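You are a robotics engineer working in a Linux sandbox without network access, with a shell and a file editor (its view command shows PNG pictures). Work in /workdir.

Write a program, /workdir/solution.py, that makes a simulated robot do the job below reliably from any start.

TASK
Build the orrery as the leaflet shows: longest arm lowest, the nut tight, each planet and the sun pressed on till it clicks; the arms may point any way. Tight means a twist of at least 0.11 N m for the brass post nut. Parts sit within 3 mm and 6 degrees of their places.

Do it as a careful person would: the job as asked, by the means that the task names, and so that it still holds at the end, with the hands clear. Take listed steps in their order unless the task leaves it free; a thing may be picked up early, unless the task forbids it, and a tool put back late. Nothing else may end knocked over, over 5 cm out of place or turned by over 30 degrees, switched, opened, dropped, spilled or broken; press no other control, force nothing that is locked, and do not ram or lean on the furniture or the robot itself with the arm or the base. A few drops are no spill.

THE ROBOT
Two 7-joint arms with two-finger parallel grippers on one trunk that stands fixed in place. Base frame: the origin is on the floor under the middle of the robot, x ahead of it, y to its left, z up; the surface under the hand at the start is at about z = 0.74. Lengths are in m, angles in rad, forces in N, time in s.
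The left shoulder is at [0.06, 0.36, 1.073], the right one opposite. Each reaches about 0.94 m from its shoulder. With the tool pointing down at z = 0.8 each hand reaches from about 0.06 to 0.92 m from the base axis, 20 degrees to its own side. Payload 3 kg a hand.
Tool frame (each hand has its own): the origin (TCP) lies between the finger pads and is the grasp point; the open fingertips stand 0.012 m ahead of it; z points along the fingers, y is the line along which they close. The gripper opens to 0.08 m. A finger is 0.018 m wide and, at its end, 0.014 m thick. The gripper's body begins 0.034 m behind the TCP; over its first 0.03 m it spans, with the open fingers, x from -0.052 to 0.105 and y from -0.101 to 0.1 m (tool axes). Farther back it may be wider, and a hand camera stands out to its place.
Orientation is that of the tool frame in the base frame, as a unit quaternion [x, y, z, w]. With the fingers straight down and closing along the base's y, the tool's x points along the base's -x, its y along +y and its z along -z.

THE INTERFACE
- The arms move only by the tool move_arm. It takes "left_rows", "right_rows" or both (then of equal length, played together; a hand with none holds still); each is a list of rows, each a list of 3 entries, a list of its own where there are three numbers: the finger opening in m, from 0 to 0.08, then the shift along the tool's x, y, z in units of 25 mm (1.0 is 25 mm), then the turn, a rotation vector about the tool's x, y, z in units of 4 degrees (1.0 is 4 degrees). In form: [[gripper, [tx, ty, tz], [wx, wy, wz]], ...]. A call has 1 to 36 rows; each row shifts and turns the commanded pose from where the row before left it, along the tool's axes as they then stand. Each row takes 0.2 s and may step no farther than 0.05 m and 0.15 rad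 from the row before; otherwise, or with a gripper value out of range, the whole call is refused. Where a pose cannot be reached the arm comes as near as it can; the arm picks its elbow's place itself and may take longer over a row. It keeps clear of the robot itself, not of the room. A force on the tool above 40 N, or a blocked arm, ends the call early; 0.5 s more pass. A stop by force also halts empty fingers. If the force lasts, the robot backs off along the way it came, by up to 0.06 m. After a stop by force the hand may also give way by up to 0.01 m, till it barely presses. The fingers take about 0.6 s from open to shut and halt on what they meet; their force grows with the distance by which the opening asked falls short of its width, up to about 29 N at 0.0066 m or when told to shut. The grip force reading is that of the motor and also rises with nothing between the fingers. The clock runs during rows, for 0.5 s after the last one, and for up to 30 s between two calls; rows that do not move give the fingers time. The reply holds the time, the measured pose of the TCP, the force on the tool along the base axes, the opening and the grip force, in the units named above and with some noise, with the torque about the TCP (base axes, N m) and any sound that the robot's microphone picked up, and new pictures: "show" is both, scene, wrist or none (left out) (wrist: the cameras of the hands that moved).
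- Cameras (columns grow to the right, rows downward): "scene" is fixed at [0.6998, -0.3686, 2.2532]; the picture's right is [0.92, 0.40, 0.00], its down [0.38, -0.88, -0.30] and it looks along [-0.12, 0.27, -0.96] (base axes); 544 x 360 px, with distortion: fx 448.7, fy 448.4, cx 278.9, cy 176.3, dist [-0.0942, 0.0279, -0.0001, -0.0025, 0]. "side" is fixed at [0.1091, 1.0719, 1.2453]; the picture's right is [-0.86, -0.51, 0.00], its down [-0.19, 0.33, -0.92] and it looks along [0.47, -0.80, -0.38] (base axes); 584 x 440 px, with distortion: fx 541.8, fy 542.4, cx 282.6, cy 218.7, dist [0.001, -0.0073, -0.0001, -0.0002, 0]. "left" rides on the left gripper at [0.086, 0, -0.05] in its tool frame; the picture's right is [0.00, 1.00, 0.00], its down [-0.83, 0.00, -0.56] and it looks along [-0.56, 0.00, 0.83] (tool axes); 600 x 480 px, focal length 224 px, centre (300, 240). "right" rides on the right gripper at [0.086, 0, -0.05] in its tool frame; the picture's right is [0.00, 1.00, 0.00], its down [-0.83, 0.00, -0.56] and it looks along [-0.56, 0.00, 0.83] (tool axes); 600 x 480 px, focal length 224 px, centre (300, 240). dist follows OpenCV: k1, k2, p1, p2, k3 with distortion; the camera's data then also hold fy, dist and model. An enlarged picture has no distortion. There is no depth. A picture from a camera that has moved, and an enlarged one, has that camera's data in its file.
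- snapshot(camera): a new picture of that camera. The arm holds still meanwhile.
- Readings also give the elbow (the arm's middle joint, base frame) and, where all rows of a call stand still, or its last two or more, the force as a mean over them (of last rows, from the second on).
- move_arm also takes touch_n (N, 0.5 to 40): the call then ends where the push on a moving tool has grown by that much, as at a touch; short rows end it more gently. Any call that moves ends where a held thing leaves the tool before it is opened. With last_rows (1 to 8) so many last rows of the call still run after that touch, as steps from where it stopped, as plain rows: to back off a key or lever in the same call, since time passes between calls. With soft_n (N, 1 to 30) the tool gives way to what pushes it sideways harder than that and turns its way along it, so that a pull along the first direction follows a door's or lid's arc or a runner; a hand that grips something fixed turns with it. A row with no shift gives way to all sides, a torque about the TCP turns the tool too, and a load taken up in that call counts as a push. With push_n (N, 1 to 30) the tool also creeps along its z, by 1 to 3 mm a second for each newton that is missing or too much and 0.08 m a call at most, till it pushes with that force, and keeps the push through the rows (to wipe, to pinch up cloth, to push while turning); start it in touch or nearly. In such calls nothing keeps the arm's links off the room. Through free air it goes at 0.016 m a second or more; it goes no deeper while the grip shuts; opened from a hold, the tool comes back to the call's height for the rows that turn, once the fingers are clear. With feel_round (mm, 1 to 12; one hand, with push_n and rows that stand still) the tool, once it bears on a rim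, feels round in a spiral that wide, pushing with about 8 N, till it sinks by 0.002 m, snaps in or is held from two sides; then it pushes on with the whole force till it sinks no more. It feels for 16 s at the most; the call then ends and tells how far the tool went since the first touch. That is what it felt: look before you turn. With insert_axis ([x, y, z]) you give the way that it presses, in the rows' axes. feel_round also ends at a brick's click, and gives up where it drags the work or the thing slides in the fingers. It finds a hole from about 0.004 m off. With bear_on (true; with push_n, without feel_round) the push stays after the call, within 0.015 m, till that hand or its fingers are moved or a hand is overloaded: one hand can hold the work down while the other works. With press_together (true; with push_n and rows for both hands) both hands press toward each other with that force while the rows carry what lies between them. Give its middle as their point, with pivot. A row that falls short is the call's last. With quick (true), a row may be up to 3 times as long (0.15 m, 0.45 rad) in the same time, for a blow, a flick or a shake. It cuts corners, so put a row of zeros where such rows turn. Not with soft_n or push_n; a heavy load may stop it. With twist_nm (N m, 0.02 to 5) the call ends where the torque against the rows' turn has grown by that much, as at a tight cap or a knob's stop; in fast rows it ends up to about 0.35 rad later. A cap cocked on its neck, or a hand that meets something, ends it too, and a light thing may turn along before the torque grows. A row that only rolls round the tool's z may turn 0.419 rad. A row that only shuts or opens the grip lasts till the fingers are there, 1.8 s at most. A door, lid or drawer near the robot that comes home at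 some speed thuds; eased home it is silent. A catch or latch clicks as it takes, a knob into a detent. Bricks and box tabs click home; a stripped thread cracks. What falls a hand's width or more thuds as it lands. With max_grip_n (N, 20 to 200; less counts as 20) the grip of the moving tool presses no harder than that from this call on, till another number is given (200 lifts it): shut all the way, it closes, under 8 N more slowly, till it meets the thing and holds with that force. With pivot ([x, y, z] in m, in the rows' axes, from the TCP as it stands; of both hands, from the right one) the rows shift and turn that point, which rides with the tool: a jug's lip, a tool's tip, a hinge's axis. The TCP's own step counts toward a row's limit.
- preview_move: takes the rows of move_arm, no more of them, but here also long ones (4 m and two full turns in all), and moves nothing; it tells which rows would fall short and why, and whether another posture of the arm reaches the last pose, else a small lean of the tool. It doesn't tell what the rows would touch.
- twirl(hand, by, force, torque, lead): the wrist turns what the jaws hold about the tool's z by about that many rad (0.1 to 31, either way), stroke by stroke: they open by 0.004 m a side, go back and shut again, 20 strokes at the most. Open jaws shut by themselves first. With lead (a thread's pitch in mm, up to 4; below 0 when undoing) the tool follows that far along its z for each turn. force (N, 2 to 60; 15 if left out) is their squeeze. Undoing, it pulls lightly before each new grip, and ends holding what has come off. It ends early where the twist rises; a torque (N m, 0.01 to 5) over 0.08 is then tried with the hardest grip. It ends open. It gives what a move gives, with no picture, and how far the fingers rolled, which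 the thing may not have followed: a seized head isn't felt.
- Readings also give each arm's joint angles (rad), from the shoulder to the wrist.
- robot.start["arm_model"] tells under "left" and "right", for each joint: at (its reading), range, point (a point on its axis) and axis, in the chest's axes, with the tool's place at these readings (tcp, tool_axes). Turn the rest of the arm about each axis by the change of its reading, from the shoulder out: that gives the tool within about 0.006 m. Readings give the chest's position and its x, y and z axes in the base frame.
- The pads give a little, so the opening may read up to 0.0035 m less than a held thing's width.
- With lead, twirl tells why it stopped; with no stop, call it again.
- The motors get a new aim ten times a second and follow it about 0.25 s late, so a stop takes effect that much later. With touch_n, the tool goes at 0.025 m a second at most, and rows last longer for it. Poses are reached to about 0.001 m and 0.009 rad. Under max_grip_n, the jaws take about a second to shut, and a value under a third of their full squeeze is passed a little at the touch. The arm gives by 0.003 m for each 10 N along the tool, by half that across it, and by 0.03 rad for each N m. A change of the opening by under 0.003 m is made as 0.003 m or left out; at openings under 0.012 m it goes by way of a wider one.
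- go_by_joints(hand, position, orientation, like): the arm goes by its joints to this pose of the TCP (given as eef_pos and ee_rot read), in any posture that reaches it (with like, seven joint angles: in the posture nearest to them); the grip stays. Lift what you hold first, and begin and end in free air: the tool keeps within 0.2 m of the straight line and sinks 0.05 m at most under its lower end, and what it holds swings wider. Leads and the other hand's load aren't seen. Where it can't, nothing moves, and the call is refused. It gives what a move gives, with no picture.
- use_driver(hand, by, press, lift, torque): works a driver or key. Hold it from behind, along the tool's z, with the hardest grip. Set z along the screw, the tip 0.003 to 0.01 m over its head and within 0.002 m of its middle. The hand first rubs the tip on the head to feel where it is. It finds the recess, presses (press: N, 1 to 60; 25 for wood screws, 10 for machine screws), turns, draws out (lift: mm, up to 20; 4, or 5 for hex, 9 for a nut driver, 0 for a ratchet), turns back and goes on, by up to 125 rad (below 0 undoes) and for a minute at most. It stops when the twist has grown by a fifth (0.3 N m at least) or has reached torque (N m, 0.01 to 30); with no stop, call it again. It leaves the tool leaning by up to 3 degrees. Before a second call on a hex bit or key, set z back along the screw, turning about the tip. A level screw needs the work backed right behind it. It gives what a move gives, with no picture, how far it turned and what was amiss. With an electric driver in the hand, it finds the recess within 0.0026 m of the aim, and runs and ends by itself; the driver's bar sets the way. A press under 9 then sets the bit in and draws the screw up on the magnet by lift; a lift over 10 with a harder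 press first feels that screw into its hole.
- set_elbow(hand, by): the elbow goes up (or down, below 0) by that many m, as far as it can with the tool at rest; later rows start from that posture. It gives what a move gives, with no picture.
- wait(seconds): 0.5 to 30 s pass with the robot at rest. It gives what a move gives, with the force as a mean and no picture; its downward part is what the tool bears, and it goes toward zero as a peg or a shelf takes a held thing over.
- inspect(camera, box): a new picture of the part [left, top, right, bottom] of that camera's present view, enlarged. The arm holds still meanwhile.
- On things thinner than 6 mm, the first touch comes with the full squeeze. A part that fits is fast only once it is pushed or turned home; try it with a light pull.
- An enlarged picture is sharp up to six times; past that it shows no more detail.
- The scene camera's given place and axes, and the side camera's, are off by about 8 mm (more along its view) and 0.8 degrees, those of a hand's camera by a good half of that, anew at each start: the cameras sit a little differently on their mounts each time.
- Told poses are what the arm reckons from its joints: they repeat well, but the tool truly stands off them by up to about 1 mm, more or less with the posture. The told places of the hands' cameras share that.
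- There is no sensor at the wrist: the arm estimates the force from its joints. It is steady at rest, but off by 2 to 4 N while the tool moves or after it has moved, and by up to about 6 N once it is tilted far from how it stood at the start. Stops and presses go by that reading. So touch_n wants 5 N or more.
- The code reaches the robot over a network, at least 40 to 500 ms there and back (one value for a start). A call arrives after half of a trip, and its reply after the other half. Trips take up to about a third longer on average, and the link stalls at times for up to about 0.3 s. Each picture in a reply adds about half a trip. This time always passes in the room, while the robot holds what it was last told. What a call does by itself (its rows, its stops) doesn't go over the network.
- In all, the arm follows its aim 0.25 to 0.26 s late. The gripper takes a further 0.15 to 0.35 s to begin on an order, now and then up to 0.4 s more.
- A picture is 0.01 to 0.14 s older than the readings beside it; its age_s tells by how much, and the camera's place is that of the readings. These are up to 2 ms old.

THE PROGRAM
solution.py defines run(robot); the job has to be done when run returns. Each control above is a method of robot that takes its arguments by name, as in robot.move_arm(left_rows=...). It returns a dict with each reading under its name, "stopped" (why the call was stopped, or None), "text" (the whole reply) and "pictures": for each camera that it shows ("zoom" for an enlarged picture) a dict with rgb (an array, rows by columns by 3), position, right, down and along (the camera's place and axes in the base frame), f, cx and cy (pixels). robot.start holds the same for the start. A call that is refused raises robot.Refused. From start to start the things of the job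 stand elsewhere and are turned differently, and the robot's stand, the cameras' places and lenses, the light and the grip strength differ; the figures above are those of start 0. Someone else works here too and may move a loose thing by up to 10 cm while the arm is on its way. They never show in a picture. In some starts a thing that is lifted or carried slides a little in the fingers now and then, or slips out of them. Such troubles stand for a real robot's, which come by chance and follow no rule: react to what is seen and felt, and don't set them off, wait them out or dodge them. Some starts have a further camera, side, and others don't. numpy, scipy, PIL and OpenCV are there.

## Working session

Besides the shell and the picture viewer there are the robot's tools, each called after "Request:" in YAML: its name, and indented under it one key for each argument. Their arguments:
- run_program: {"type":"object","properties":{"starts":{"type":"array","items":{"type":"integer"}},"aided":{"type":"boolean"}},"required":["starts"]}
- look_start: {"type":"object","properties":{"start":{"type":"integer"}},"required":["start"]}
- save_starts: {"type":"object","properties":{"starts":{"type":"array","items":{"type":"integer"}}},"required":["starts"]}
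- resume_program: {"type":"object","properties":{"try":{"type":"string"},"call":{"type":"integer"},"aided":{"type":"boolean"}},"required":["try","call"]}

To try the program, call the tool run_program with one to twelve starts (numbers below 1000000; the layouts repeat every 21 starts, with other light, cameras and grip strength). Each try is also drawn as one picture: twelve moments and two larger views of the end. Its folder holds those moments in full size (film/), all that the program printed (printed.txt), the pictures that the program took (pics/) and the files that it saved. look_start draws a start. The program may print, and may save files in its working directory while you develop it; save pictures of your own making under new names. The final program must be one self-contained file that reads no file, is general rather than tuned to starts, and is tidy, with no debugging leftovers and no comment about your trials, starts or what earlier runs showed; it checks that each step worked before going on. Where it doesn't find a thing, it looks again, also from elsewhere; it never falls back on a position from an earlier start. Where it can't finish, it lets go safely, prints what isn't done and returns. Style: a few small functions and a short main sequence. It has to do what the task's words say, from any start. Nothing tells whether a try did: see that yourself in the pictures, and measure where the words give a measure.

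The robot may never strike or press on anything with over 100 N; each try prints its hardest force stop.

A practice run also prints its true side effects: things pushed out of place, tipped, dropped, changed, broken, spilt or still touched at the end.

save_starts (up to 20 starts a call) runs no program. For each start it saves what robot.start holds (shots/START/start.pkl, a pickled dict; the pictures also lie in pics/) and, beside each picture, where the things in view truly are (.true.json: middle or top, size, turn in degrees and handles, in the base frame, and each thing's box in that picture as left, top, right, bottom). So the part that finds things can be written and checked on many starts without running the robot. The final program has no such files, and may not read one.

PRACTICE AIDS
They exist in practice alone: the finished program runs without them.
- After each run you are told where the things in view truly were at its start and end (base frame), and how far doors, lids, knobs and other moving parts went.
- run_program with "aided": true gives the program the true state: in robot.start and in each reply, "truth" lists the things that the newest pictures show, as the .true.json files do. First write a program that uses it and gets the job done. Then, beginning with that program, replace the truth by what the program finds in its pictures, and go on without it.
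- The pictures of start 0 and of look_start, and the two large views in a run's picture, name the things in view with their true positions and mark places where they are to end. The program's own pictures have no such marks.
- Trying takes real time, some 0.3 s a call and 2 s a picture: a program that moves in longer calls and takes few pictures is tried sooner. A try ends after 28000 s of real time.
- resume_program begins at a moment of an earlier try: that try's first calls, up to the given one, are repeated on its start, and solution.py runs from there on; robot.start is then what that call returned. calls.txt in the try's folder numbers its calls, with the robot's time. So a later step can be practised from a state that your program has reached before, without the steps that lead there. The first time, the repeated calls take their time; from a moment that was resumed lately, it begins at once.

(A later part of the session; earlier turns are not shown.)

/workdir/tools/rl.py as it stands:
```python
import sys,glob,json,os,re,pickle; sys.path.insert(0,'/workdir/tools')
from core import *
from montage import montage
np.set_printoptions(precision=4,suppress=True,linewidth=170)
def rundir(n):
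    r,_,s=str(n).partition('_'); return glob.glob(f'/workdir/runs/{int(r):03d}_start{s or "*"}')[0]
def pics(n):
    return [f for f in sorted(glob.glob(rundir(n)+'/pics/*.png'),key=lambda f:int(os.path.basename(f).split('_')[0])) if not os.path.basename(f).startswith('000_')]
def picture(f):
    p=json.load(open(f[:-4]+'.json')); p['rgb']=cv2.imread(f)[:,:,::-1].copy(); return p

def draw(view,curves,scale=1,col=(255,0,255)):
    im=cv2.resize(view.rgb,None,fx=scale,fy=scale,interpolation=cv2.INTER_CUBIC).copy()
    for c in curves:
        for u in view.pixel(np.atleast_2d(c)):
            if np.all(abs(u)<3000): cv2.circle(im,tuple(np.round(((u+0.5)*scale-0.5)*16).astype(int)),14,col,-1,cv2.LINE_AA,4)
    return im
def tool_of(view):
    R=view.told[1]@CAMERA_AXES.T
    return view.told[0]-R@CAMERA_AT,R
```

```bash
cd /workdir && cat src/20_view.py src/30_hand.py src/40_calib.py
```

```text
# ---------------------------------------------------------------- pictures

class View:
    """A picture with its camera, and the parts of the robot that may hide something in it."""

    def __init__(self, picture, hand, depth):
        self.rgb, self.hand, self.blinds = picture["rgb"], hand, hand.body()[1:] + hand.other.body()
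        u, _, vt = np.linalg.svd(np.column_stack([picture[k] for k in ("right", "down", "along")]))
        self.told = pose(picture["position"], u @ vt)
        self.tool = self.told @ inv(pose(CAMERA_AT, CAMERA_AXES))
        self.f, self.scale = picture["f"], picture["f"] / depth
        self.centre = np.array([picture["cx"], picture["cy"]]) - 0.5
        self.remount(hand.mount)

    def remount(self, mount):
        """Corrects the camera's told pose by a shift and a turn in its own axes."""
        camera = self.told @ pose(mount[:3], turn(mount[3:]))
        self.eye, self.axes = place(camera), axes(camera)
        return self

    @cached_property
    def tone(self):
        return np.sqrt(cv2.GaussianBlur(self.rgb.astype(np.float32), (0, 0), 0.7) + 4)

    @cached_property
    def shades(self):
        """For each pixel the three figures of COLOURS."""
        red, green, blue = np.moveaxis(np.log(cv2.GaussianBlur(self.rgb.astype(np.float32), (0, 0), 0.8) + 2), 2, 0)
        a, b, light = red - green - self.hand.cast[0], blue - green - self.hand.cast[1], (red + green + blue) / 3
        ground = np.any([np.hypot(a - COLOURS[k][0], b - COLOURS[k][1]) < 0.045 for k in ("table", "wood")], 0)
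        return np.dstack([a, b, light - np.median(light[ground | (ground.mean() < 0.05)])]).astype(np.float32)

    def likeness(self, colour):
        """How like the colour each pixel is, from 0 to 1; a paler or deeper shade of it still counts."""
        a, b, light, spread = COLOURS[colour]
        depth, (x, y) = np.hypot(a, b), unit(np.array([a + 1e-6, b]))
        scales = np.array([[0.012 + 0.21 * depth], [0.02 + 0.06 * depth], [spread]])
        matrix = np.array([[x, y, 0, -depth], [-y, x, 0, 0], [0, 0, 1, -light]]) / scales
        return np.exp(-0.5 * (cv2.transform(self.shades, matrix) ** 2).sum(2))

    def uncovered(self, things):
        """1 for the pixels that none of the things takes up."""
        mask = np.ones(self.rgb.shape[:2], np.float32)
        for thing in things:
            for solid in thing.solids:
                points = carried(thing.pose, np.concatenate(solid.edges(carried(inv(thing.pose), self.eye))))
                points = points[(points - self.eye) @ self.axes[:, 2] > 0.035]
                if len(points):
                    hull = cv2.convexHull(np.round(self.pixel(points)).astype(np.int32))
                    cv2.fillConvexPoly(mask, hull, 0)
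        return cv2.erode(mask, np.ones((5, 5)))

    def pixel(self, points):
        v = (points - self.eye) @ self.axes
        return self.centre + self.f * v[..., :2] / np.maximum(v[..., 2:], 1e-3)

    def ray(self, pixels):
        d = (np.asarray(pixels, float) - self.centre) / self.f
        return unit(np.concatenate([d, np.ones_like(d[..., :1])], -1) @ self.axes.T)

    def on_level(self, pixels, z):
        d = self.ray(pixels)
        return self.eye + d * (z - self.eye[2]) / d[..., 2:]

    def inside(self, pixels, margin=3):
        return ((pixels > margin) & (pixels < np.array(self.rgb.shape[1::-1]) - 1 - margin)).all(-1)


def sample(image, pixels):
    """The image's values at the pixels, 0 outside it."""
    count = pixels.size // 2
    rows = np.resize(pixels.astype(np.float32), (count // 256 + 1, 256, 2))
    values = cv2.remap(image, rows, None, cv2.INTER_LINEAR).reshape((-1,) + image.shape[2:])
    return values[:count].reshape(pixels.shape[:-1] + image.shape[2:])


def soften(image, sigma):
    shrink = max(1, int(sigma / 3))
    small = cv2.resize(image, None, fx=1 / shrink, fy=1 / shrink, interpolation=cv2.INTER_AREA)
    return cv2.resize(cv2.GaussianBlur(small, (0, 0), sigma / shrink), image.shape[::-1])


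def nearest_edges(view, curve, reach, bright_line=False):
    """Searches across a curve for edges: their pixels, their normals and their strengths."""
    pixels = view.pixel(curve)
    along = unit(np.gradient(pixels, axis=0) + 1e-9)
    across = along[:, ::-1] * [1, -1]
    steps = np.arange(-reach - 2, reach + 2.1, 0.5)
    probes = pixels[:, None] + steps[:, None] * across[:, None]
    profile = sum(sample(view.tone, probes + k * along[:, None]) for k in (-1.5, 0, 1.5)) / 3
    if bright_line:
        strength, steps = (2 * profile[:, 4:-4] - profile[:, :-8] - profile[:, 8:])[..., :2].sum(-1), steps[4:-4]
    else:
        strength, steps = norm(profile[:, 4:] - profile[:, :-4], axis=-1), steps[2:-2]
    before, here, after = strength[:, :-2], strength[:, 1:-1], strength[:, 2:]
    peaks = here * ((here >= before) & (here > after)) * np.exp(-0.5 * (steps[1:-1] / reach) ** 2)
    best = np.arange(len(pixels)), peaks.argmax(1)
    a, b, c = before[best], here[best], after[best]
    offset = steps[1:-1][best[1]] + 0.25 * np.clip((a - c) / np.minimum(a - 2 * b + c, -1e-6), -1, 1)
    return pixels + offset[:, None] * across, across, np.clip(peaks[best] - 0.2, 0, 1)


def fit_edges(model, guess, spread, reaches, bright_lines=0):
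    """Fits model(x), rows of view, curve and weight, to the edges; gives x and the share of matched points."""
    guess, z = np.array(guess, float), np.zeros(len(guess))
    for reach in reaches:
        curves = model(guess + z * spread)
        found = [nearest_edges(view, curve, reach, k < bright_lines) for k, (view, curve, _) in enumerate(curves)]
        edges, normals, strengths = (np.concatenate(column) for column in zip(*found))
        weights = np.concatenate([weight * view.inside(view.pixel(curve), reach + 4) for view, curve, weight in curves])

        def misses(z):
            pixels = np.concatenate([view.pixel(curve) for view, curve, _ in model(guess + z * spread)])
            return ((pixels - edges) * normals).sum(1)

        miss, step = misses(z), np.zeros(len(z))
        slope = np.column_stack([(misses(z + e * 1e-3) - miss) / 1e-3 for e in np.eye(len(z))])
        for k in range(8):
            left = miss + slope @ step
            w = weights * strengths / (1 + (left / max(0.5, 0.5 * reach * 0.7 ** k)) ** 2)
            step -= np.linalg.solve(slope.T @ (slope * w[:, None]) + np.eye(len(z)), slope.T @ (w * left) + z + step)
        z = z + step
    return guess + z * spread, float(np.average(np.minimum(2 * strengths, 1) * (abs(left) < 1.3), weights=weights + 1e-9))


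# ---------------------------------------------------------------- the hands

class Linkage:
    """The joints of one arm; postures come in stacks, one to a row."""

    def __init__(self, start, side):
        model = start["arm_model"][side]
        chest, frame = np.array(start["chest position"]), np.array(start["chest axes"])
        self.zero, self.limits = np.array(model["at"]), np.array(model["range"]).T
        self.points = chest + np.array(model["point"] + [model["tcp"]]) @ frame
        self.axes = unit(np.array(model["axis"]) @ frame)
        self.tool = (np.array(model["tool_axes"]) @ frame).T
        self.sense = -np.sign(self.axes[0, 2])

    def forward(self, q):
        """The joints' points and axes, and the tool's pose."""
        R, points, pivots = np.eye(3)[None], [np.tile(self.points[0], (len(q), 1))], []
        for k, step in enumerate(turn((q - self.zero).T[..., None] * self.axes[:, None])):
            R = R @ step
            pivots.append(R @ self.axes[k])
            points.append(points[-1] + R @ (self.points[k + 1] - self.points[k]))
        return np.stack(points[:7], 1), np.stack(pivots, 1), pose(points[7], R @ self.tool)

    def solve(self, poses):
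        """Postures with the elbow upright for these poses, and how far they stay off the joints' ends."""
        bearing = np.radians(heading(place(poses) - 0.2 * axis(poses) - self.points[0]))
        twist = np.arctan2(-poses[:, 1, 0] - poses[:, 0, 1], poses[:, 1, 1] - poses[:, 0, 0])
        q = np.tile([0, 0, 0, 2.0, 0, 1.1, 0], (len(poses), 1))
        q[:, 0], q[:, 6] = -self.sense * bearing, self.sense * (twist - bearing)
        for _ in range(20):
            points, pivots, now = self.forward(q)
            miss = np.hstack([place(poses) - place(now), 0.2 * rotvec(axes(poses @ inv(now)))])
            slope = np.concatenate([np.cross(pivots, place(now)[:, None] - points), 0.2 * pivots], 2)
            slope[:, 2] = 0
            step = np.linalg.solve(slope @ slope.transpose(0, 2, 1) + 1e-4 * np.eye(7), slope @ miss[..., None])[..., 0]
            q = q + step / np.maximum(1, abs(step).max(1, keepdims=True) / 0.4)
        middle = self.limits.mean(0)
        q = (q - middle + np.pi) % (2 * np.pi) - np.pi + middle
        room = np.column_stack([q - self.limits[0], self.limits[1] - q, q[:, 3] - 0.6, 2.0 - abs(q[:, 4])]).min(1)
        return q, np.where(norm(miss, axis=1) < 0.001, room, -1)

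    def beads(self, q):
        """Balls round the links from the upper arm to the wrist, and the tool's pose."""
        points, pivots, T = self.forward(q)
        shoulder, bend, elbow, wrist = points.transpose(1, 0, 2)[1:5]
        back, side = self.sense * pivots[:, 4], -self.sense * pivots[:, 5]
        balls = [((shoulder + bend) / 2, 0.08), (bend, 0.09), (elbow, 0.11), (wrist + 0.38 * back, 0.09),
                 (wrist + 0.29 * back, 0.07), (wrist + 0.21 * back + 0.02 * side, 0.07),
                 (wrist + 0.11 * back + 0.07 * side, 0.055), (wrist + 0.07 * side, 0.07), (wrist, 0.068)]
        balls += [(place(T) - depth * axis(T), 0.06) for depth in (0.19, 0.25)]
        return np.stack([np.column_stack([centre, np.full(len(q), r)]) for centre, r in balls], 1), T


class Hand:
    """One arm with its gripper and its camera."""

    def __init__(self, robot, side, world):
        self.robot, self.side, self.world = robot, side, world
        self.sign = 1 if side == "left" else -1
        self.linkage = Linkage(robot.start, side)
        self.home = pose([0.34, 0.38 * self.sign, 1.12], tool(0))
        self.mount, self.cast = np.zeros(6), np.zeros(2)
        self.other = self.held = self.grasp = None
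        self.heard = ""
        self.read(robot.start, lost=True)
        self.opening = min(self.width, 0.08)

    def read(self, reply, lost=False):
        """Takes in a reply; lost says that the commanded pose is no longer known."""
        self.reply = reply
        self.heard += reply.get("text", "").partition("heard:")[2].partition("\n")[0]
        self.pose = pose(reply[self.side + "_eef_pos"], Rotation.from_quat(reply[self.side + "_ee_rot"]).as_matrix())
        self.width = reply[self.side + "_gripper_width"]
        self.joints = np.array(reply[self.side + "_joint angles"])
        self.force = np.array(reply[self.side + "_contact_force"])
        if lost or reply.get("stopped") or norm(place(self.aim) - place(self.pose)) > 0.012:
            self.aim = self.pose
        if self.held:
            self.held.pose = self.pose @ self.grasp
            if "left the tool" in (reply.get("stopped") or "") or self.width < 0.002:
                part, self.held, self.opening = self.held, None, 0.02
                raise Dropped(f"the {part.name} has left the fingers")
        return reply.get("stopped")

    def body(self, q=None, opening=None):
        """The arm and its gripper as things to keep clear of."""
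        beads, T = self.linkage.beads((self.joints if q is None else q)[None])
        base = [ball(self.linkage.points[0] - depth * UP, 0.1) for depth in (0, 0.12, 0.24)]
        return [Thing("arm", "robot", [ball(b[:3], b[3]) for b in beads[0]] + base, np.eye(4)),
                gripper(round(1000 * (self.width if opening is None else opening))).at(T[0])]

    def obstacles(self):
        return [thing for thing in self.world.things() if thing is not self.held] + self.other.body()

    def check(self, poses, opening, things, load=None):
        """Postures for these poses, and by how much each is clear of the things; -1 where it is out of reach."""
        beads = gripper(round(1000 * opening)).beads
        gaps = clearance(beads_at(poses, beads if load is None else np.vstack([beads, load])), things)
        q, free = np.zeros((len(poses), 7)), np.flatnonzero(gaps > 0)
        if len(free):
            q[free], room = self.linkage.solve(poses[free])
            links = clearance(self.linkage.beads(q[free])[0], things)
            gaps[free] = np.where(room > 0.06, np.minimum.reduce([gaps[free], links, room / 20]), -1)
        return q, gaps

    def check_way(self, goals, way, opening, things, least):
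        """Like check, but for the whole straight way from each goal back to goal + way; only those over least count."""
        q, gaps = self.check(goals, opening, things)
        for part in np.linspace(1, 0, int(norm(way, axis=-1).max() / 0.018) + 2)[:-1]:
            left = np.flatnonzero(gaps > least)
            if len(left):
                gaps[left] = np.minimum(gaps[left], self.check(shifted(goals, part * way)[left], opening, things)[1])
        return q, gaps

    def load(self):
        return beads_at(self.grasp, self.held.beads) if self.held else None

    def passes(self, postures, things):
        """Whether the arm keeps clear, by more the farther from both ends, on its way through these postures."""
        legs = [np.linspace(a, b, int(abs(b - a).max() / 0.05) + 2) for a, b in zip(postures, postures[1:])]
        links, poses = self.linkage.beads(np.concatenate(legs))
        for leg in np.split(place(poses), np.cumsum([len(leg) for leg in legs])[:-1]):
            if (leg[:, 2].min() < leg[[0, -1], 2].min() - 0.03
                    or norm(leg - np.linspace(leg[0], leg[-1], len(leg)), axis=1).max() > 0.16):
                return False
        beads = gripper(round(1000 * self.width)).beads
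        beads = beads_at(poses, np.vstack([beads, self.load()]) if self.held else beads)
        gaps = np.minimum(clearance(beads, things), clearance(links, things))
        gone = np.append(0, np.cumsum(norm(np.diff(place(poses), axis=0), axis=1)))
        wanted = np.minimum(min(gaps[0], 0.004) + 0.15 * gone, min(gaps[-1], 0.004) + 0.15 * (gone[-1] - gone))
        return bool((gaps > np.minimum(wanted, 0.018) - 0.001).all())

    def route(self, goal):
        """The lowest clear way to the goal, as stops with their postures."""
        things, rises = self.obstacles(), (0, 0.04, 0.09, 0.15, 0.23, 0.32)
        half = pose((place(self.pose) + place(goal)) / 2 * [0.85, 1, 0] + 1.08 * UP, tool(-20 * self.sign))
        stops = np.array([shifted(end, rise * UP) for end in (self.pose, goal) for rise in rises] + [half, self.home])
        q, room = self.linkage.solve(stops)
        n = len(rises)
        for via in ([], [2 * n], [2 * n + 1]):
            for up, down in sorted(product(range(n), range(n)), key=lambda k: rises[k[0]] + rises[k[1]]):
                way = [up] * (up > 0) + via + [n + down] * (down > 0) + [n]
                if room[way].min() > 0.03 and self.passes([self.joints, *q[way]], things):
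                    return zip(stops[way], q[way])
        raise NoWay(f"the {self.side} hand finds no clear way to {np.round(place(goal), 3)}")

    def travel(self, goal):
        """Goes through free air to the goal."""
        for stop, q in self.route(goal):
            try:
                reply = self.robot.go_by_joints(hand=self.side, position=place(stop).tolist(), like=q.tolist(),
                                                orientation=Rotation.from_matrix(axes(stop)).as_quat().tolist())
            except self.robot.Refused as refusal:
                raise NoWay(f"the {self.side} arm: {refusal}")
            self.aim = stop
            stopped = self.read(reply)
            if stopped:
                raise Failed(f"the {self.side} arm was stopped: {stopped}")

    def park(self):
        if norm(place(self.pose) - place(self.home)) > 0.02:
            self.travel(self.home)

    def play(self, poses, **options):
        """Goes through the poses, in the steps that the robot resolves; tells why it stopped early, if it did."""
        rows = []
        for T in poses:
            step = inv(self.aim) @ T
            shift, twist = np.round(place(step), 4), 2 * np.round(rotvec(axes(step)) / 2, 4)
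            rows.append([self.opening, (shift / 0.025).tolist(), (twist / np.radians(4)).tolist()])
            self.aim = self.aim @ pose(shift, turn(twist))
        return self.read(self.robot.move_arm(**{self.side + "_rows": rows}, **options))

    def move(self, goal, speed=0.1, **options):
        """A short straight move."""
        way, twist = place(goal) - place(self.aim), rotvec(axes(goal @ inv(self.aim)))
        n = min(36, int(max(norm(way) / (0.2 * speed), norm(twist) / 0.06)) + 1)
        parts = np.arange(1, n + 1)[:, None] / n
        return self.play(pose(place(self.aim) + parts * way, turn(parts * twist) @ axes(self.aim)), **options)

    def grip(self, opening):
        self.opening = float(np.clip(opening, 0, 0.08))
        self.play([self.aim] * 2)

    def let_go(self):
        """Opens a little and draws the fingers back."""
        self.held = None
        self.grip(self.width + 0.012)
        self.move(shifted(self.aim, -0.045 * axis(self.aim)))

    def look(self, point, span):
        """A picture, enlarged so that it shows about that span round the point."""
        v = carried(inv(self.pose @ pose(CAMERA_AT, CAMERA_AXES) @ pose(self.mount[:3])), point)
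        half = np.array([300, 240]) * np.clip(223.5 * span * norm(v) / v[2] ** 2 / 480, 1 / 6, 1)
        middle = np.clip([300, 240] + 223.5 * v[:2] / v[2], half, [600, 480] - half)
        box = [int(round(b)) for b in (*(middle - half), *(middle + half))]
        return View(self.robot.inspect(camera=self.side, box=box)["pictures"]["zoom"], self, max(v[2], 0.05))

    def face(self, point, elevation, distance, yaw=None, unlike=None, besides=()):
        """Brings the camera to a clear view of the point: about as wished, or well apart from the eye unlike."""
        yaws, elevations, distances, raised = grid(YAWS, np.arange(90, 0, -10), distance * np.array([1, 1.25, 1.6]), [0, 14, 28])
        R = tool(yaws, 55.8 - elevations + raised)
        eyes = point - distances[:, None] * (spin(yaws) @ spin(elevations, [0, 1, 0]))[..., 0]
        poses = pose(eyes - R @ CAMERA_AT, R)
        costs = abs(elevations - elevation) / 15 + 5 * (distances / distance - 1) + abs(raised - 14) / 40
        costs += norm(rotvec(axes(poses @ inv(self.pose))), axis=1) / 2 + norm(place(poses) - place(self.pose), axis=1)
        costs += self.world.jitter(len(costs))
        if yaw is not None:
            costs += angle(toward(yaws), toward(yaw)) / 15
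        if unlike is not None:
            costs += np.maximum(abs(angle(eyes - point, unlike - point) - 90) - 25, 0) / 8
        things = self.obstacles() + list(besides)
        for batch in np.array_split(np.argsort(costs)[:1200], 12):
            batch = batch[self.check(poses[batch], self.width, things, self.load())[1] > 0.018]
            for k in batch[in_sight(eyes[batch], point, [t for t in things if t.kind != "unseen"], 0.028)][:3]:
                with suppress(NoWay):
                    return self.travel(poses[k])
        raise NoWay(f"the {self.side} camera finds no clear view of {np.round(point, 3)}")


# ---------------------------------------------------------------- the cameras' mounts

def dial_rings(view, centre):
    return [(view, circle(centre, UP, radius, 80), 1) for radius in DIAL_RINGS]


def find_dial(view, guess):
    """The dial's middle as one picture shows it, and how well its gold rings match."""
    glow = view.tone[..., :2].sum(-1)
    glow = cv2.GaussianBlur(glow, (0, 0), 2) - cv2.GaussianBlur(glow, (0, 0), 5)
    across = np.arange(-0.02, 0.0201, 0.001)
    shifts = np.column_stack(grid(across, across, np.arange(-0.012, 0.0121, 0.003)))
    rings = np.concatenate([curve for _, curve, _ in dial_rings(view, guess)])
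    best = np.minimum(sample(glow, view.pixel(rings + shifts[:, None])), 1.5).mean(1).argmax()
    return fit_edges(lambda x: dial_rings(view, x), guess + shifts[best], 0.003, (5, 3, 2), 2)


def pad_edges(view, width):
    """The edges of the finger pads that the hand's own camera sees."""
    x, back, tip, edges = 0.0086, -0.0054, 0.0099, []
    for side in (1, -1):
        near, far, rim = side * (width / 2 + np.array([0.002, 0.0075, 0.0092]))
        edges += [([x, rim, back + 0.001], [x, rim, tip - 0.001]), ([x, near, tip], [x, far, tip]),
                  ([-x, near, back], [-x, far, back])]
    return [(view, carried(view.tool, np.linspace(*ends, 16)), 1) for ends in edges]


def calibrate(hand, stand):
    """Finds how the hand's camera sits on its mount, from the dial and from its own fingers."""
    dial, seen, fingers = carried(stand.pose, DIAL_HEIGHT * UP), [], []
    hand.other.park()
    for yaw, elevation in ((60, 70), (0, 60), (-60, 45), (-110, 70), (-165, 80), (-30, 80), (-90, 55), (30, 55)):
        if len(seen) < 5:
            hand.face(dial, elevation, 0.29, yaw * hand.sign)
            view = hand.look(dial, 0.24)
            centre, match = find_dial(view, dial)
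            seen += [(view, centre)] * (match > 0.6)
    if len(seen) < 4:
        raise Failed("the stand's dial is not in view")
    for opening in (0.02, 0.07):
        hand.grip(opening)
        fingers.append((hand.look(place(hand.pose), opening + 0.05), hand.width))

    def rings(x):
        return [ring for view, _ in seen for ring in dial_rings(view.remount(x[:6]), x[6:])]

    def rings_and_pads(x):
        return rings(x) + [edge for view, width in fingers for edge in pad_edges(view.remount(x[:6]), width)]

    equations = np.vstack([np.hstack([-axes(view.told), np.eye(3)[:, :2]]) for view, _ in seen])
    x = np.linalg.lstsq(equations, np.concatenate([centre - dial[2] * UP for _, centre in seen]), rcond=None)[0]
    spread = np.array([0.005] * 3 + [0.01] * 3 + [0.003] * 2 + [0.0003])
    x, _ = fit_edges(rings, [*x[:3], 0, 0, 0, *x[3:], dial[2]], spread, (6, 4, 3), 2 * len(seen))
    x, match = fit_edges(rings_and_pads, x, spread, (16, 10, 6, 3, 2), 2 * len(seen))
    if match < 0.7:
        raise Failed(f"the {hand.side} camera could not be calibrated")
    hand.mount, stand.pose = x[:6], pose([*x[6:8], TABLE_Z])
```

```bash
cd /workdir && cat src/45_finding.py src/50_world.py exp/survey.py tools/dev.py tools/build.sh
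```

```text
# ---------------------------------------------------------------- finding things in pictures

class Evidence:
    """What some pictures show of a thing's colours, where no known thing covers them."""

    def __init__(self, thing, views, known=()):
        self.layers = []
        for view in views:
            mask = view.uncovered([*view.blinds, *known])
            maps = []
            for solid in thing.solids:
                if solid.colour:
                    like = mask * np.minimum(sum(view.likeness(colour) for colour in solid.colour.split()), 1)
                    maps += [soften(like, blur * view.scale) for _, blur, _ in solid.probes()]
            self.layers.append((view, mask, maps))
        self.probes = [probe for solid in thing.solids if solid.colour for probe in solid.probes()]

    def score(self, poses, count=None):
        """How well the thing's colours, or those of its first probes, show at each pose."""
        total = 0
        for k, (points, _, weight) in enumerate(self.probes[:count]):
            points, shown, seen = carried(poses, points), 0, 0
            for view, mask, maps in self.layers:
                pixels = view.pixel(points)
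                free = sample(mask, pixels)
                shown, seen = shown + free * sample(maps[k], pixels), seen + free
            total += weight * (shown / (seen + 0.25)).mean(1)
        return total / sum(max(weight, 0) for _, _, weight in self.probes[:count])

    def climb(self, poses, about, shift, twist):
        """Shakes each pose about a point of the thing, ever less, and keeps the best; gives them best first."""
        random = np.random.default_rng(0)
        for size in (1, 1, 0.6, 0.6, 0.35, 0.35, 0.2, 0.1):
            x = random.normal(size=(len(poses), 150, 6)) * np.repeat([shift, np.radians(twist)], 3) * size
            x[:, 0], x[:, 1:75, :3] = 0, 0
            trials = nudged(poses[:, None], x * random.integers(0, 2, x.shape), about)
            scores = self.score(trials.reshape(-1, 4, 4)).reshape(len(poses), -1)
            poses = trials[np.arange(len(poses)), scores.argmax(1)]
        return poses[np.argsort(-scores.max(1))]


def outline(view, thing, about, span, others):
    """The thing's edges within the span round a point of it, in its own frame, with weights for what shows."""
    curves = []
    for curve in (c for solid in thing.solids for c in solid.edges(carried(inv(thing.pose), view.eye))):
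        pixels = view.pixel(carried(thing.pose, curve))
        weight = np.minimum(norm(np.gradient(pixels, axis=0), axis=1) / 3, 1) * view.inside(pixels)
        curves.append((curve, weight * (norm(curve - about, axis=1) < span)))
    points, weights = (np.concatenate(column) for column in zip(*curves))
    some = np.flatnonzero(weights)
    if len(some):
        weights[some] *= in_sight(view.eye, carried(thing.pose, points[some]), [thing, *view.blinds, *others])
    parts = np.split(weights, np.cumsum([len(curve) for curve, _ in curves])[:-1])
    return [(curve, weight) for (curve, _), weight in zip(curves, parts) if weight.any()]


def refine(thing, views, about, span=1.0, spread=(3, 3, 3, 5, 5, 5), others=(), slack=0.002):
    """The pose at which the thing's edges round a point of it fit the pictures, and the share that matches.

    The spread, in mm and degrees, tells how sure its pose is; edges are looked for within the slack."""
    curves = [(view, *edge) for view in views for edge in outline(view, thing, about, span, others)]
    if not curves:
        return thing.pose, 0.0

    def model(x):
        T = nudged(thing.pose, x, about)
        return [(view, carried(T, curve), weight) for view, curve, weight in curves]

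    reaches = np.round(np.geomspace(np.clip(slack * max(view.scale for view in views), 4, 24), 2, 4))
    x, match = fit_edges(model, np.zeros(6), spread * np.repeat([0.001, np.radians(1)], 3), reaches)
    return nudged(thing.pose, x, about), match


def rests(thing):
    """The ways in which the thing can lie, each with the height of its origin."""
    if thing.kind == "arm":
        leans = spin([0, 88, -88], [1, 0, 0])
    elif thing.kind == "planet":
        r = thing.solids[0].half[0]
        leans = spin([0, 51, 122] if thing.name == "saturn" else [4 + np.degrees(np.arccos(r / (r + PEG_LENGTH)))], [0, 1, 0])
    else:
        leans = spin([0, 90] if thing.kind == "nut" else [0], [0, 1, 0])
    return [(R, (thing.beads[:, 3] - thing.beads[:, :3] @ R[2]).max()) for R in leans]


def peaks(points, values, count, apart):
    """Where the values are highest, no two nearer than apart."""
    values, found = values.copy(), []
    while len(found) < count and values.max() > -1:
        found.append(values.argmax())
        values[norm(points - points[found[-1]], axis=1) < apart] = -1
    return found


def best_fit(thing, views, evidence, seeds, about, others):
    """Works the best of the seed poses up by colours, then by edges; gives the winner and its mark, up to about 1."""
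    ends = carried(seeds, np.array([thing.solids[0].centre, thing.solids[-1].centre, 0.02 * UP])).reshape(-1, 9)
    poses = evidence.climb(seeds[peaks(ends, evidence.score(seeds), 12, 0.015)], about, 0.003, 9)
    fits = [refine(thing.at(T), views, about, others=others) for T in poses[:6]]
    fits = [refine(thing.at(T), views, about, others=others, slack=0.001) for T, _ in fits]
    marks = [0.5 * match + evidence.score(T[None])[0] for T, match in fits]
    return fits[np.argmax(marks)][0], max(marks)


def search(world, thing, views, low, high):
    """The likeliest pose of a thing that lies between two corners, and its mark."""
    known = [t for t in world.things() if t is not thing and t.kind not in ("room", "unseen", "tray", "stand")]
    known.append(Thing("post", "stand", world.stand.solids[1:], world.stand.pose))
    evidence, anchor = Evidence(thing, views, known), thing.solids[0].centre
    xy = np.column_stack(grid(*[np.arange(a, b, 0.004) for a, b in zip(low[:2], high[:2])]))
    floor, seeds = world.floor(xy), []
    for R, height in rests(thing):
        spots = np.column_stack([xy, floor + height + R[2] @ anchor])
        values = evidence.score(pose(spots - R @ anchor, R), 2)
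        for spot in spots[peaks(spots, np.where(thing.allows(spots), values, -1), 50, 0.014)]:
            turns = spin(np.arange(0, 360, 2 if thing.kind == "arm" else 15)) @ R
            seeds.append(pose(spot - turns @ anchor, turns))
    return best_fit(thing, views, evidence, np.concatenate(seeds), anchor, known)


def search_prop(thing, views, low, high):
    """The pose of a wide thing that stands about square to the table's edge between two corners, if it shows."""
    evidence = Evidence(thing, views)
    x, y, turned = grid(*[np.arange(a, b, 0.01) for a, b in zip(low, high)], np.arange(-12, 13, 3))
    poses = pose(np.column_stack([x, y, TABLE_Z + 0 * x]), spin(turned))
    for _ in range(2):
        scores = evidence.score(poses)
        x, y, turned = grid(*[np.arange(-0.006, 0.0061, 0.001)] * 2, np.arange(-2, 2.1, 0.5))
        best, poses = poses[scores.argmax()], poses[scores.argmax()] @ pose(np.column_stack([x, y, 0 * x]), spin(turned))
    return best if scores.max() > 0.15 else None


# ---------------------------------------------------------------- what is where

class World:
    """The hands, and what is known of the room and the parts; until it is seen, the hands keep well off."""

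    def __init__(self, robot):
        self.robot, self.parts, self.props = robot, make_parts(), make_props()
        self.hands = self.left, self.right = Hand(robot, "left", self), Hand(robot, "right", self)
        self.left.other, self.right.other = self.right, self.left
        self.stand, self.corner = self.parts["stand"], None
        self.room = make_room(0.28, min(-0.5, place(self.right.pose)[1] - 0.105))
        self.unseen = [Thing("unseen", "unseen", [block([0.2, -1, 0], [2, 2, 0.90])], np.eye(4))]
        self.random, self.setbacks = np.random.default_rng(0), 0

    def things(self):
        return [t for t in [self.room, *self.unseen, *self.props, *self.parts.values()] if t.pose is not None]

    def floor(self, xy):
        """The height of the table, a tray or the dial at these places."""
        heights, points = np.full(len(xy), TABLE_Z), np.column_stack([xy, np.full(len(xy), TABLE_Z + 0.004)])
        for thing in (t for t in self.things() if t.kind in ("tray", "stand")):
            heights[thing.gap(points) < 0] = TABLE_Z + 2 * thing.solids[0].half[2]
        return heights

    def jitter(self, count):
        """Chance costs that make a step's repeat differ from the attempt that failed."""
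        return 0.6 * min(self.setbacks, 4) * self.random.random(count)

    def nearest_hands(self, point):
        return sorted(self.hands, key=lambda hand: norm(point - hand.linkage.points[0]))

    def seat(self, part):
        """The pose that a part has in the finished orrery, but for a turn about its own axis."""
        if part.kind == "planet":
            arm = self.parts[part.name + " arm"]
            return arm.pose @ pose(socket_top(arm) + (part.solids[0].half[0] + PEG_LENGTH - PIN_LENGTH) * UP)
        if part.kind == "ring":
            return self.parts["saturn"].pose @ pose(0.001 * UP)
        if part.kind == "arm":
            name = part.name.split()[0]
            return self.stand.pose @ pose((COLLAR_HEIGHT + HUB_HEIGHT * list(PLANETS).index(name)) * UP, spin(PLANETS[name][-1]))
        return self.stand.pose @ pose((SHOULDER_HEIGHT if part.kind == "nut" else SUN_HEIGHT) * UP)


def socket_top(arm):
    return arm.solids[-1].centre + SOCKET_HEIGHT / 2 * UP


def find_border(views, first, second, inward):
    """Of the lines on the table between these points, the one with the greatest rise in lightness inward."""
    lines, score = np.linspace(first, second, 60, axis=1), 0
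    for view in views:
        inner, outer = view.pixel(lines + inward), view.pixel(lines - inward)
        rise = (sample(view.tone, inner) - sample(view.tone, outer)).sum(-1)
        score += np.median(rise * view.inside(inner) * view.inside(outer), axis=1)
    return lines[cv2.blur(score[:, None], (1, 5)).argmax(), 0]


def measure_room(world, views):
    """Finds the table's front edge and the wall beside it."""
    steps = np.arange(0, 0.4, 0.002)[:, None]
    starts = [0.2, -0.4, TABLE_Z] + steps * [1, 0, 0]
    front = find_border(views, starts, starts + [0, 0.8, 0], np.array([0.005, 0, 0]))[0]
    starts = [front + 0.03, -0.8, TABLE_Z] + steps * [0, 1, 0]
    wall = find_border(views[1:], starts, starts + [0.45, 0, 0], np.array([0, -0.008, 0]))[1] + 0.012
    world.corner, world.room = np.array([front, wall, TABLE_Z]), make_room(front, wall)


def find_cast(world, view):
    """Takes the camera's colour cast from the bare table."""
    pixels = view.pixel(world.corner + np.column_stack(grid(np.arange(0.02, 0.35, 0.01), np.arange(0.05, 1.2, 0.01), [0])))
    shades = sample(view.shades, pixels[view.inside(pixels)])[:, :2]
    view.hand.cast = np.median(shades[norm(shades - [-0.06, 0.03], axis=1) < 0.15], 0)


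def look_at(world, point, span, elevation=90, distance=0.41, **wishes):
    """A picture of the point, by the nearer hand if it is free and can take it, else by the other."""
    for hand in world.nearest_hands(point):
        if not hand.held:
            with suppress(NoWay):
                if norm(place(hand.other.pose)[:2] - point[:2]) < 0.3:
                    hand.other.park()
                hand.face(point, elevation, distance, **wishes)
                return hand.look(point, span)
    raise NoWay(f"no camera gets a view of {np.round(point, 3)}")


def survey(world, span=0.44):
    """Pictures from above that cover the table's working part."""
    views, across = [], np.arange(1.16, 0.1, -0.45 * span)
    for k, y in enumerate(across):
        for x in np.arange(0.28 * span, 0.56, 0.66 * span)[::(-1) ** k]:
            with suppress(NoWay):
                views.append(look_at(world, world.corner + [x, y, 0], span))
    return views


def find_props(world, views):
    """Finds the trays, the leaflet, the cloth and the stand, each in its part of the table."""
    ranges = [([0.1, 0.8], [0.35, 1.2]), ([0.1, 0.15], [0.35, 0.55]), ([0.25, 0.45], [0.55, 0.9]),
              ([0.05, 1.2], [0.4, 1.55]), ([0.07, 0.35], [0.4, 0.95])]
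    for thing, (low, high) in zip(world.props + [world.stand], ranges):
        thing.pose = search_prop(thing, views, world.corner[:2] + low, world.corner[:2] + high)
    if any(thing.pose is None for thing in world.props[:3] + [world.stand]):
        raise Failed("the trays, the leaflet and the stand are not all in view")


def find_parts(world, views, parts):
    """Looks for these parts all over the table, the large ones first."""
    for part in sorted(parts, key=lambda p: -norm(p.bounds.half) if p.kind != "nut" else -0.026):
        T, mark = search(world, part, views, world.corner + [-0.03, 0.01, 0], world.corner + [0.68, 1.35, 0])
        part.pose = T if mark > LIKELY else None


def take_stock(world):
    """Measures the room, sets the cameras right and finds all that lies on the table."""
    for hand in world.hands:
        hand.travel(hand.home)
    first = [hand.look(place(hand.pose), 1.0) for hand in world.hands]
    measure_room(world, first)
    world.unseen.append(Thing("unseen", "unseen", [block([world.corner[0] + 0.43, -1, 0], [2, 2, 1.02])], np.eye(4)))
    for view in first:
        find_cast(world, view)
    views = survey(world)
    find_props(world, views)
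    for hand in world.hands:
        calibrate(hand, world.stand)
    for view in first + views:
        view.remount(view.hand.mount)
    measure_room(world, first)
    centre = world.stand.pose
    find_props(world, views)
    world.stand.pose, world.unseen = centre, []
    find_parts(world, views, [part for part in world.parts.values() if part is not world.stand])


def look_closely(world, part):
    """Measures a loose part from two sides; tells whether it is where it was thought to be."""
    middle, span = carried(part.pose, part.bounds.centre), 2 * norm(part.bounds.half) + 0.06
    views = [look_at(world, middle, span, 45, 0.17 + 0.4 * span)]
    with suppress(NoWay):
        views.append(look_at(world, middle, span, 60, 0.17 + 0.4 * span, unlike=views[0].eye))
    anchor = carried(part.pose, part.solids[0].centre)
    T, mark = search(world, part, views, anchor - 0.022, anchor + 0.022)
    if mark > SURE:
        part.pose = pose(place(T), axes(part.pose)) if part.kind == "sun" else T
    return mark > SURE


def find(world, part):
    """Finds a loose part: where it was last, round about there, then all over the table, ever more finely."""
    last = None if part.pose is None else place(part.pose)
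    if last is not None and last[2] < TABLE_Z + 0.06 and look_closely(world, part):
        return
    for span in (None, 0.44, 0.26)[last is None:]:
        part.pose, part.shunned = None, []
        if span:
            views = survey(world, span)
        else:
            spot = np.append(last[:2], TABLE_Z)
            views = [look_at(world, spot, 0.5)]
            views.append(look_at(world, spot, 0.5, 60, unlike=views[0].eye))
        for _ in range(3):
            find_parts(world, views, [part])
            if part.pose is None:
                break
            if look_closely(world, part):
                return
            part.shunned.append(carried(part.pose, part.solids[0].centre))
    part.pose, part.shunned = None, []
    raise Missing(f"the {part.name} is nowhere to be seen")


def review(world):
    """Measures from above where the stand is now and how the arms on it point."""
    view = look_at(world, carried(world.stand.pose, 0.1 * UP), 0.54, distance=0.3)
    centre = search_prop(world.stand, [view], place(world.stand.pose)[:2] - 0.12, place(world.stand.pose)[:2] + 0.12)
    if centre is not None:
        dial, match = find_dial(view, carried(centre, DIAL_HEIGHT * UP))
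        dial = view.on_level(view.pixel(dial), TABLE_Z + DIAL_HEIGHT)
        world.stand.pose = pose(dial - DIAL_HEIGHT * UP) if match > 0.4 else world.stand.pose
    for part in (p for p in world.parts.values() if p.fitted):
        if part.kind == "arm":
            turns = np.arange(-180, 180.0)
            seeds = pose(place(world.seat(part)), spin(turns) @ axes(part.pose))
            best = seeds[(Evidence(part, [view]).score(seeds) - 0.15 * np.minimum(abs(turns) / 60, 1)).argmax()]
            part.pose = refine(part.at(best), [view], np.zeros(3), spread=(0.3, 0.3, 0.3, 0.7, 1, 2))[0]
        else:
            part.pose = world.seat(part)


def keep_views(robot,w,out):
    look=Hand.look
    def keep(h,point,span):
        v=look(h,point,span); out['views'].append(dict(side=h.side,picture=list(robot.last['pictures'].values())[0],own=(h.joints,h.width),other=(h.other.joints,h.other.width),depth=v.f/v.scale,tag=out.get('tag'),point=point)); return v
    Hand.look=keep
def error(robot,part):
    key=part.name.split()[0]+(' arm' if part.kind=='arm' else ' ball' if part.kind=='planet' else '')
    t=[t for n,t in robot.truth.items() if n.endswith(key)]
    if part.pose is None: return 'none'
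    if not t: return f'tilt {angle(axis(part.pose),UP):.0f}'
    return f"{1000*norm(carried(part.pose,part.bounds.centre)-t[0]['centre']):.1f}/{angle(axis(part.pose),UP)-t[0]['tilt']:.0f}"
def go(robot):
    w=World(robot); out=dict(start={k:v for k,v in robot.start.items() if k!='pictures'},views=[],tag='stock')
    keep_views(robot,w,out)
    try:
        take_stock(w); out['found']={n:p.pose for n,p in w.parts.items()}; out['props']=[p.pose for p in w.props]
        for n,p in w.parts.items():
            if n=='stand': continue
            e=error(robot,p); out['tag']=n
            ok=p.pose is not None and look_closely(w,p)
            print('RESULT',n,e,ok,error(robot,p))
    finally:
        out.update(mount={h.side:h.mount for h in w.hands},cast={h.side:h.cast for h in w.hands},truth=robot.truth,corner=w.corner,close={n:p.pose for n,p in w.parts.items()})
        pickle.dump(out,open('survey.pkl','wb'))


# ================= development harness (not part of the final program)
import pickle, time as _time
np.set_printoptions(precision=4, suppress=True, linewidth=170)
class Spy:
    def __init__(s, robot):
        s._r = robot; s.n = 0; s.pic = 0; s.start = robot.start; s.Refused = robot.Refused; s.truth = {t['name']: t for t in robot.start.get('truth') or []}; s.t = robot.start['t']; s.cpu = _time.process_time()
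    def __getattr__(s, name):
        f = getattr(s._r, name)
        def call(**kw):
            cpu = _time.process_time() - s.cpu; cpu = f'cpu{cpu:.0f}' if cpu > 2 else ''
            s.n += 1
            try: r = f(**kw)
            except s.Refused as e: print(f'#{s.n} REFUSED', name, e); raise
            finally: s.cpu = _time.process_time()
            s.t = r.get('t', s.t); s.last = r
            for t in r.get('truth') or []: s.truth[t['name']] = t
            extra = [l for l in r['text'].split('\n') if not l.startswith(('t:', 'left_', 'right_', 'chest', 'left joints', 'right joints', 'truth')) and 'times; it has' not in l and l.strip()]
            opts = {k: v for k, v in kw.items() if k not in ('hand', 'position', 'orientation', 'like', 'left_rows', 'right_rows')}
            if name in ('inspect', 'snapshot'):
                s.pic += 1; print(f'#{s.n} pic{s.pic}', kw['camera'], cpu, extra or '')
            elif 'left_eef_pos' in r:
                h = kw.get('hand') or ('left' if 'left_rows' in kw else 'right'); R = Rotation.from_quat(r[h + '_ee_rot']).as_matrix()
                yp = f"y{heading(np.cross(R[:, 1], UP)):.0f} p{np.degrees(np.arctan2(-R[2, 0], -R[2, 2])):.0f}"
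                print(f'#{s.n} t={s.t:.0f}', h[0].upper(), name[:4], opts or '', r[h + '_eef_pos'], yp, 'F', np.round(r[h + '_contact_force']).astype(int).tolist(), 'w', r[h + '_gripper_width'], cpu, extra or '')
            else: print(f'#{s.n}', name, opts, extra)
            return r
        return call
    def true(s, name):
        return next(t for n, t in s.truth.items() if name in n)
def quiet(): print(' ' * 2100)
def run(robot):
    try: go(Spy(robot))
    except (Failed, robot.Refused) as e: print('FAILED', repr(e))
    finally: quiet()
#!/bin/bash
# build.sh [experiment]  -> solution.py
cd /workdir
if [ -z "$1" ]; then cat src/*.py > solution.py; else cat src/*.py tools/dev.py exp/$1.py > solution.py; fi
cat src/*.py > tools/core.py
python3 -m py_compile solution.py
```

```bash
cd /workdir && cat tools/fake.py tools/sv.py tools/det1.py tools/log.sh tools/show.py
```

```text
"""A stand-in robot that only moves (no physics, no pictures), for trying the planner offline."""
import sys,pickle,time,json; sys.path.insert(0,'/workdir/tools')
from core import *
np.set_printoptions(precision=3,suppress=True,linewidth=170)
class Fake:
    class Refused(Exception): pass
    def __init__(s,n,verbose=False):
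        s.start=pickle.load(open(f'/workdir/shots/{n}/start.pkl','rb')); s.state={k:v for k,v in s.start.items() if k!='pictures'}; s.verbose=verbose; s.n=0
        s.link={k:Linkage(s.start,k) for k in ('left','right')}
    def go_by_joints(s,hand,position,orientation,like):
        s.n+=1; s.state.update({hand+'_eef_pos':position,hand+'_ee_rot':orientation,hand+'_joint angles':like,'stopped':None,'text':''})
        R=Rotation.from_quat(orientation).as_matrix()
        if s.verbose: print('  ',hand,np.array(position),f"y{heading(np.cross(R[:, 1], UP)):.0f} p{np.degrees(np.arctan2(-R[2, 0], -R[2, 2])):.0f}",np.round(like,1))
        return dict(s.state)
from rl import *
from fake import Fake
STARTS=[0,1,2,3,4,5,6,7,8,9,12,13]
class Stub:
    def __init__(s,start): s.start=start
def load(n,run=37,calibrated=True):
    d=pickle.load(open(rundir(f'{run}_{n}')+'/survey.pkl','rb')); w=World(Stub(d['start'])); V=[]
    for side,p,width,q,ow,oq in d['views']:
        h=w.left if side=='left' else w.right
        h.joints,h.width,h.other.joints,h.other.width=q,width,oq,ow; h.mount=d['mount'][side]*calibrated; V.append(View(p,h,0.40))
    for h in w.hands: h.mount=d['mount'][h.side]
    w.front,w.wall=d['room']; w.room=make_room(*d['room']); w.truth=d['truth']; w.V=V; w.true_stand=d['stand']
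    for v in V[:2]: find_cast(v,w)
    return w
def ortho(w,z=0.745,res=0.002):
    X,Y=np.meshgrid(w.front+np.arange(.62,-.04,-res),w.wall+np.arange(1.5,-0.04,-res),indexing='ij'); P=np.dstack([X,Y,X*0+z])
    out=np.zeros(X.shape+(3,),np.uint8); best=np.full(X.shape,9.)
    for v in w.V[2:8]:
        u=v.pixel(P); d=np.where(v.inside(u),norm(P-v.eye,axis=-1),9); m=d<best; out[m]=sample(v.rgb,u)[m]; best=np.minimum(best,d)
    out[int(.62/res),::5]=out[::5,int(1.5/res)]=(255,0,255)
    return out
if __name__=='__main__':
    W=[load(n) for n in STARTS]; print([(round(w.front,3),round(w.wall,3)) for w in W])
    montage([ortho(w) for w in W],3,'/workdir/view/a.png',0.8,labels=STARTS)

def overlay(view,things,scale=1):
    return draw(view,[carried(t.pose,c)[wt>0] for t in things for c,wt in outline(view,t,np.zeros(3),1,[])],scale)
def crop(view,thing,size=130,px=260):
    p=carried(thing.pose,thing.bounds.centre); u=view.pixel(p); half=max(24,1.2*norm(thing.bounds.half)*view.scale); k=px/2/half
    M=np.array([[k,0,px/2-k*u[0]],[0,k,px/2-k*u[1]]]); im=cv2.warpAffine(view.rgb,M,(px,px),flags=cv2.INTER_CUBIC)
    for c,wt in outline(view,thing,np.zeros(3),1,[]):
        for q in view.pixel(carried(thing.pose,c))[wt>0]: cv2.circle(im,tuple(np.round((q*k+M[:,2])*16).astype(int)),10,(255,0,255),-1,cv2.LINE_AA,4)
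    return im
def error(w,part):
    """Distance between the truth's middle and that of the found pose, and the tilts."""
    key=part.name.split()[0]+(' arm' if part.kind=='arm' else ' ball' if part.kind=='planet' else '')
    t=[t for n,t in w.truth.items() if n.endswith(key)]
    if not t: return None
    return 1000*norm(carried(part.pose,part.bounds.centre)-t[0]['centre']), angle(axis(part.pose),UP)-t[0]['tilt']
from sv import *
import time
ORDER=[n+' arm' for n in PLANETS]+['sun','ring','saturn','nut','jupiter','uranus','neptune','earth','mars','venus','mercury']
for n in [int(a) for a in sys.argv[1:]] or STARTS:
    w=load(n); w.unseen=[]; V=w.V[2:8]; t=time.time()
    sc=find_props(w,V); c=np.array([w.front,w.wall,0])
    if 0: print(n,'props',np.round(sc,2),[np.round([*(place(p.pose)-c)[:2],heading(p.pose[:3,0])],2).tolist() for p in w.props if p.pose is not None],np.round(1000*(place(w.stand.pose)-place(w.true_stand))[:2]),f'{time.time()-t:.0f}s')
    out=[]; ims=[]
    for name in ORDER:
        p=w.parts[name]; p.pose,mark=search(w,p,V,c+[-.03,.02,0],c+[.62,1.3,0]); e=error(w,p)
        out.append(f"{name[:3]}{'A'*(p.kind=='arm')} {mark:.2f}"+(f" {e[0]:.0f}/{e[1]:.0f}" if e else ''))
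        v=max(V,key=lambda v:v.inside(v.pixel(place(p.pose)),15)-norm(v.eye-place(p.pose))); ims.append(crop(v,p,px=200))
        if mark<.35: p.pose=None
    print(n,' | '.join(o for o in out if float(o.split()[1])<.58 or (len(o.split())>2 and (float(o.split()[2].split('/')[0])>4 or abs(float(o.split()[2].split('/')[1]))>20))),f'{time.time()-t:.0f}s',flush=True)
    montage(ims,10,f'/workdir/view/det{n}.png',0.9)
#!/bin/bash
# log.sh RUN[_start] [from] [to]
r=${1%%_*}; s=${1#*_}; [ "$s" = "$1" ] && s='*'
grep -hv '^ *$' /workdir/runs/$(printf %03d $r)_start$s/printed.txt | grep -v '^   q' | sed -E "s/'position'.*'orientation': [^}]*//; s/move_arm //; s/_rows': /:/; s/inspect \{'camera': '(l|r)[^}]*\}/\1/" | cut -c1-${W:-220} | sed -n "${2:-1},${3:-\$}p"
from rl import *
n=sys.argv[1]; ks=[int(k) for k in sys.argv[4:]] or range(1,len(pics(n))+1)
montage([picture(pics(n)[k-1])['rgb'] for k in ks],int(sys.argv[2]),'/workdir/view/a.png',float(sys.argv[3]),labels=list(ks))
```

```bash
cd /workdir && tools/build.sh survey && cat tools/rl.py tools/montage.py && tail -5 solution.py
```

```text
import sys,glob,json,os,re,pickle; sys.path.insert(0,'/workdir/tools')
from core import *
from montage import montage
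np.set_printoptions(precision=4,suppress=True,linewidth=170)
def rundir(n):
    r,_,s=str(n).partition('_'); return glob.glob(f'/workdir/runs/{int(r):03d}_start{s or "*"}')[0]
def pics(n):
    return [f for f in sorted(glob.glob(rundir(n)+'/pics/*.png'),key=lambda f:int(os.path.basename(f).split('_')[0])) if not os.path.basename(f).startswith('000_')]
def picture(f):
    p=json.load(open(f[:-4]+'.json')); p['rgb']=cv2.imread(f)[:,:,::-1].copy(); return p

def draw(view,curves,scale=1,col=(255,0,255)):
    im=cv2.resize(view.rgb,None,fx=scale,fy=scale,interpolation=cv2.INTER_CUBIC).copy()
    for c in curves:
        for u in view.pixel(np.atleast_2d(c)):
            if np.all(abs(u)<3000): cv2.circle(im,tuple(np.round(((u+0.5)*scale-0.5)*16).astype(int)),14,col,-1,cv2.LINE_AA,4)
    return im
def tool_of(view):
    R=view.told[1]@CAMERA_AXES.T
    return view.told[0]-R@CAMERA_AT,R
import cv2,numpy as np
def montage(ims,cols,path,scale=1.0,labels=None,rgb=True):
    out=[]
    H=max(i.shape[0] for i in ims); W=max(i.shape[1] for i in ims)
    for k,i in enumerate(ims):
        if i.ndim==2: i=np.dstack([i]*3)
        c=np.zeros((H,W,3),np.uint8); c[:i.shape[0],:i.shape[1]]=i[:,:,::-1] if rgb else i
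        if scale!=1: c=cv2.resize(c,None,fx=scale,fy=scale,interpolation=cv2.INTER_AREA if scale<1 else cv2.INTER_CUBIC)
        if labels: cv2.putText(c,str(labels[k]),(4,14),0,0.5,(0,255,255),1)
        out.append(c)
    while len(out)%cols: out.append(np.zeros_like(out[0]))
    cv2.imwrite(path,np.vstack([np.hstack(out[r:r+cols]) for r in range(0,len(out),cols)]))
            ok=p.pose is not None and look_closely(w,p)
            print('RESULT',n,e,ok,error(robot,p))
    finally:
        out.update(mount={h.side:h.mount for h in w.hands},cast={h.side:h.cast for h in w.hands},truth=robot.truth,corner=w.corner,close={n:p.pose for n,p in w.parts.items()})
        pickle.dump(out,open('survey.pkl','wb'))
```

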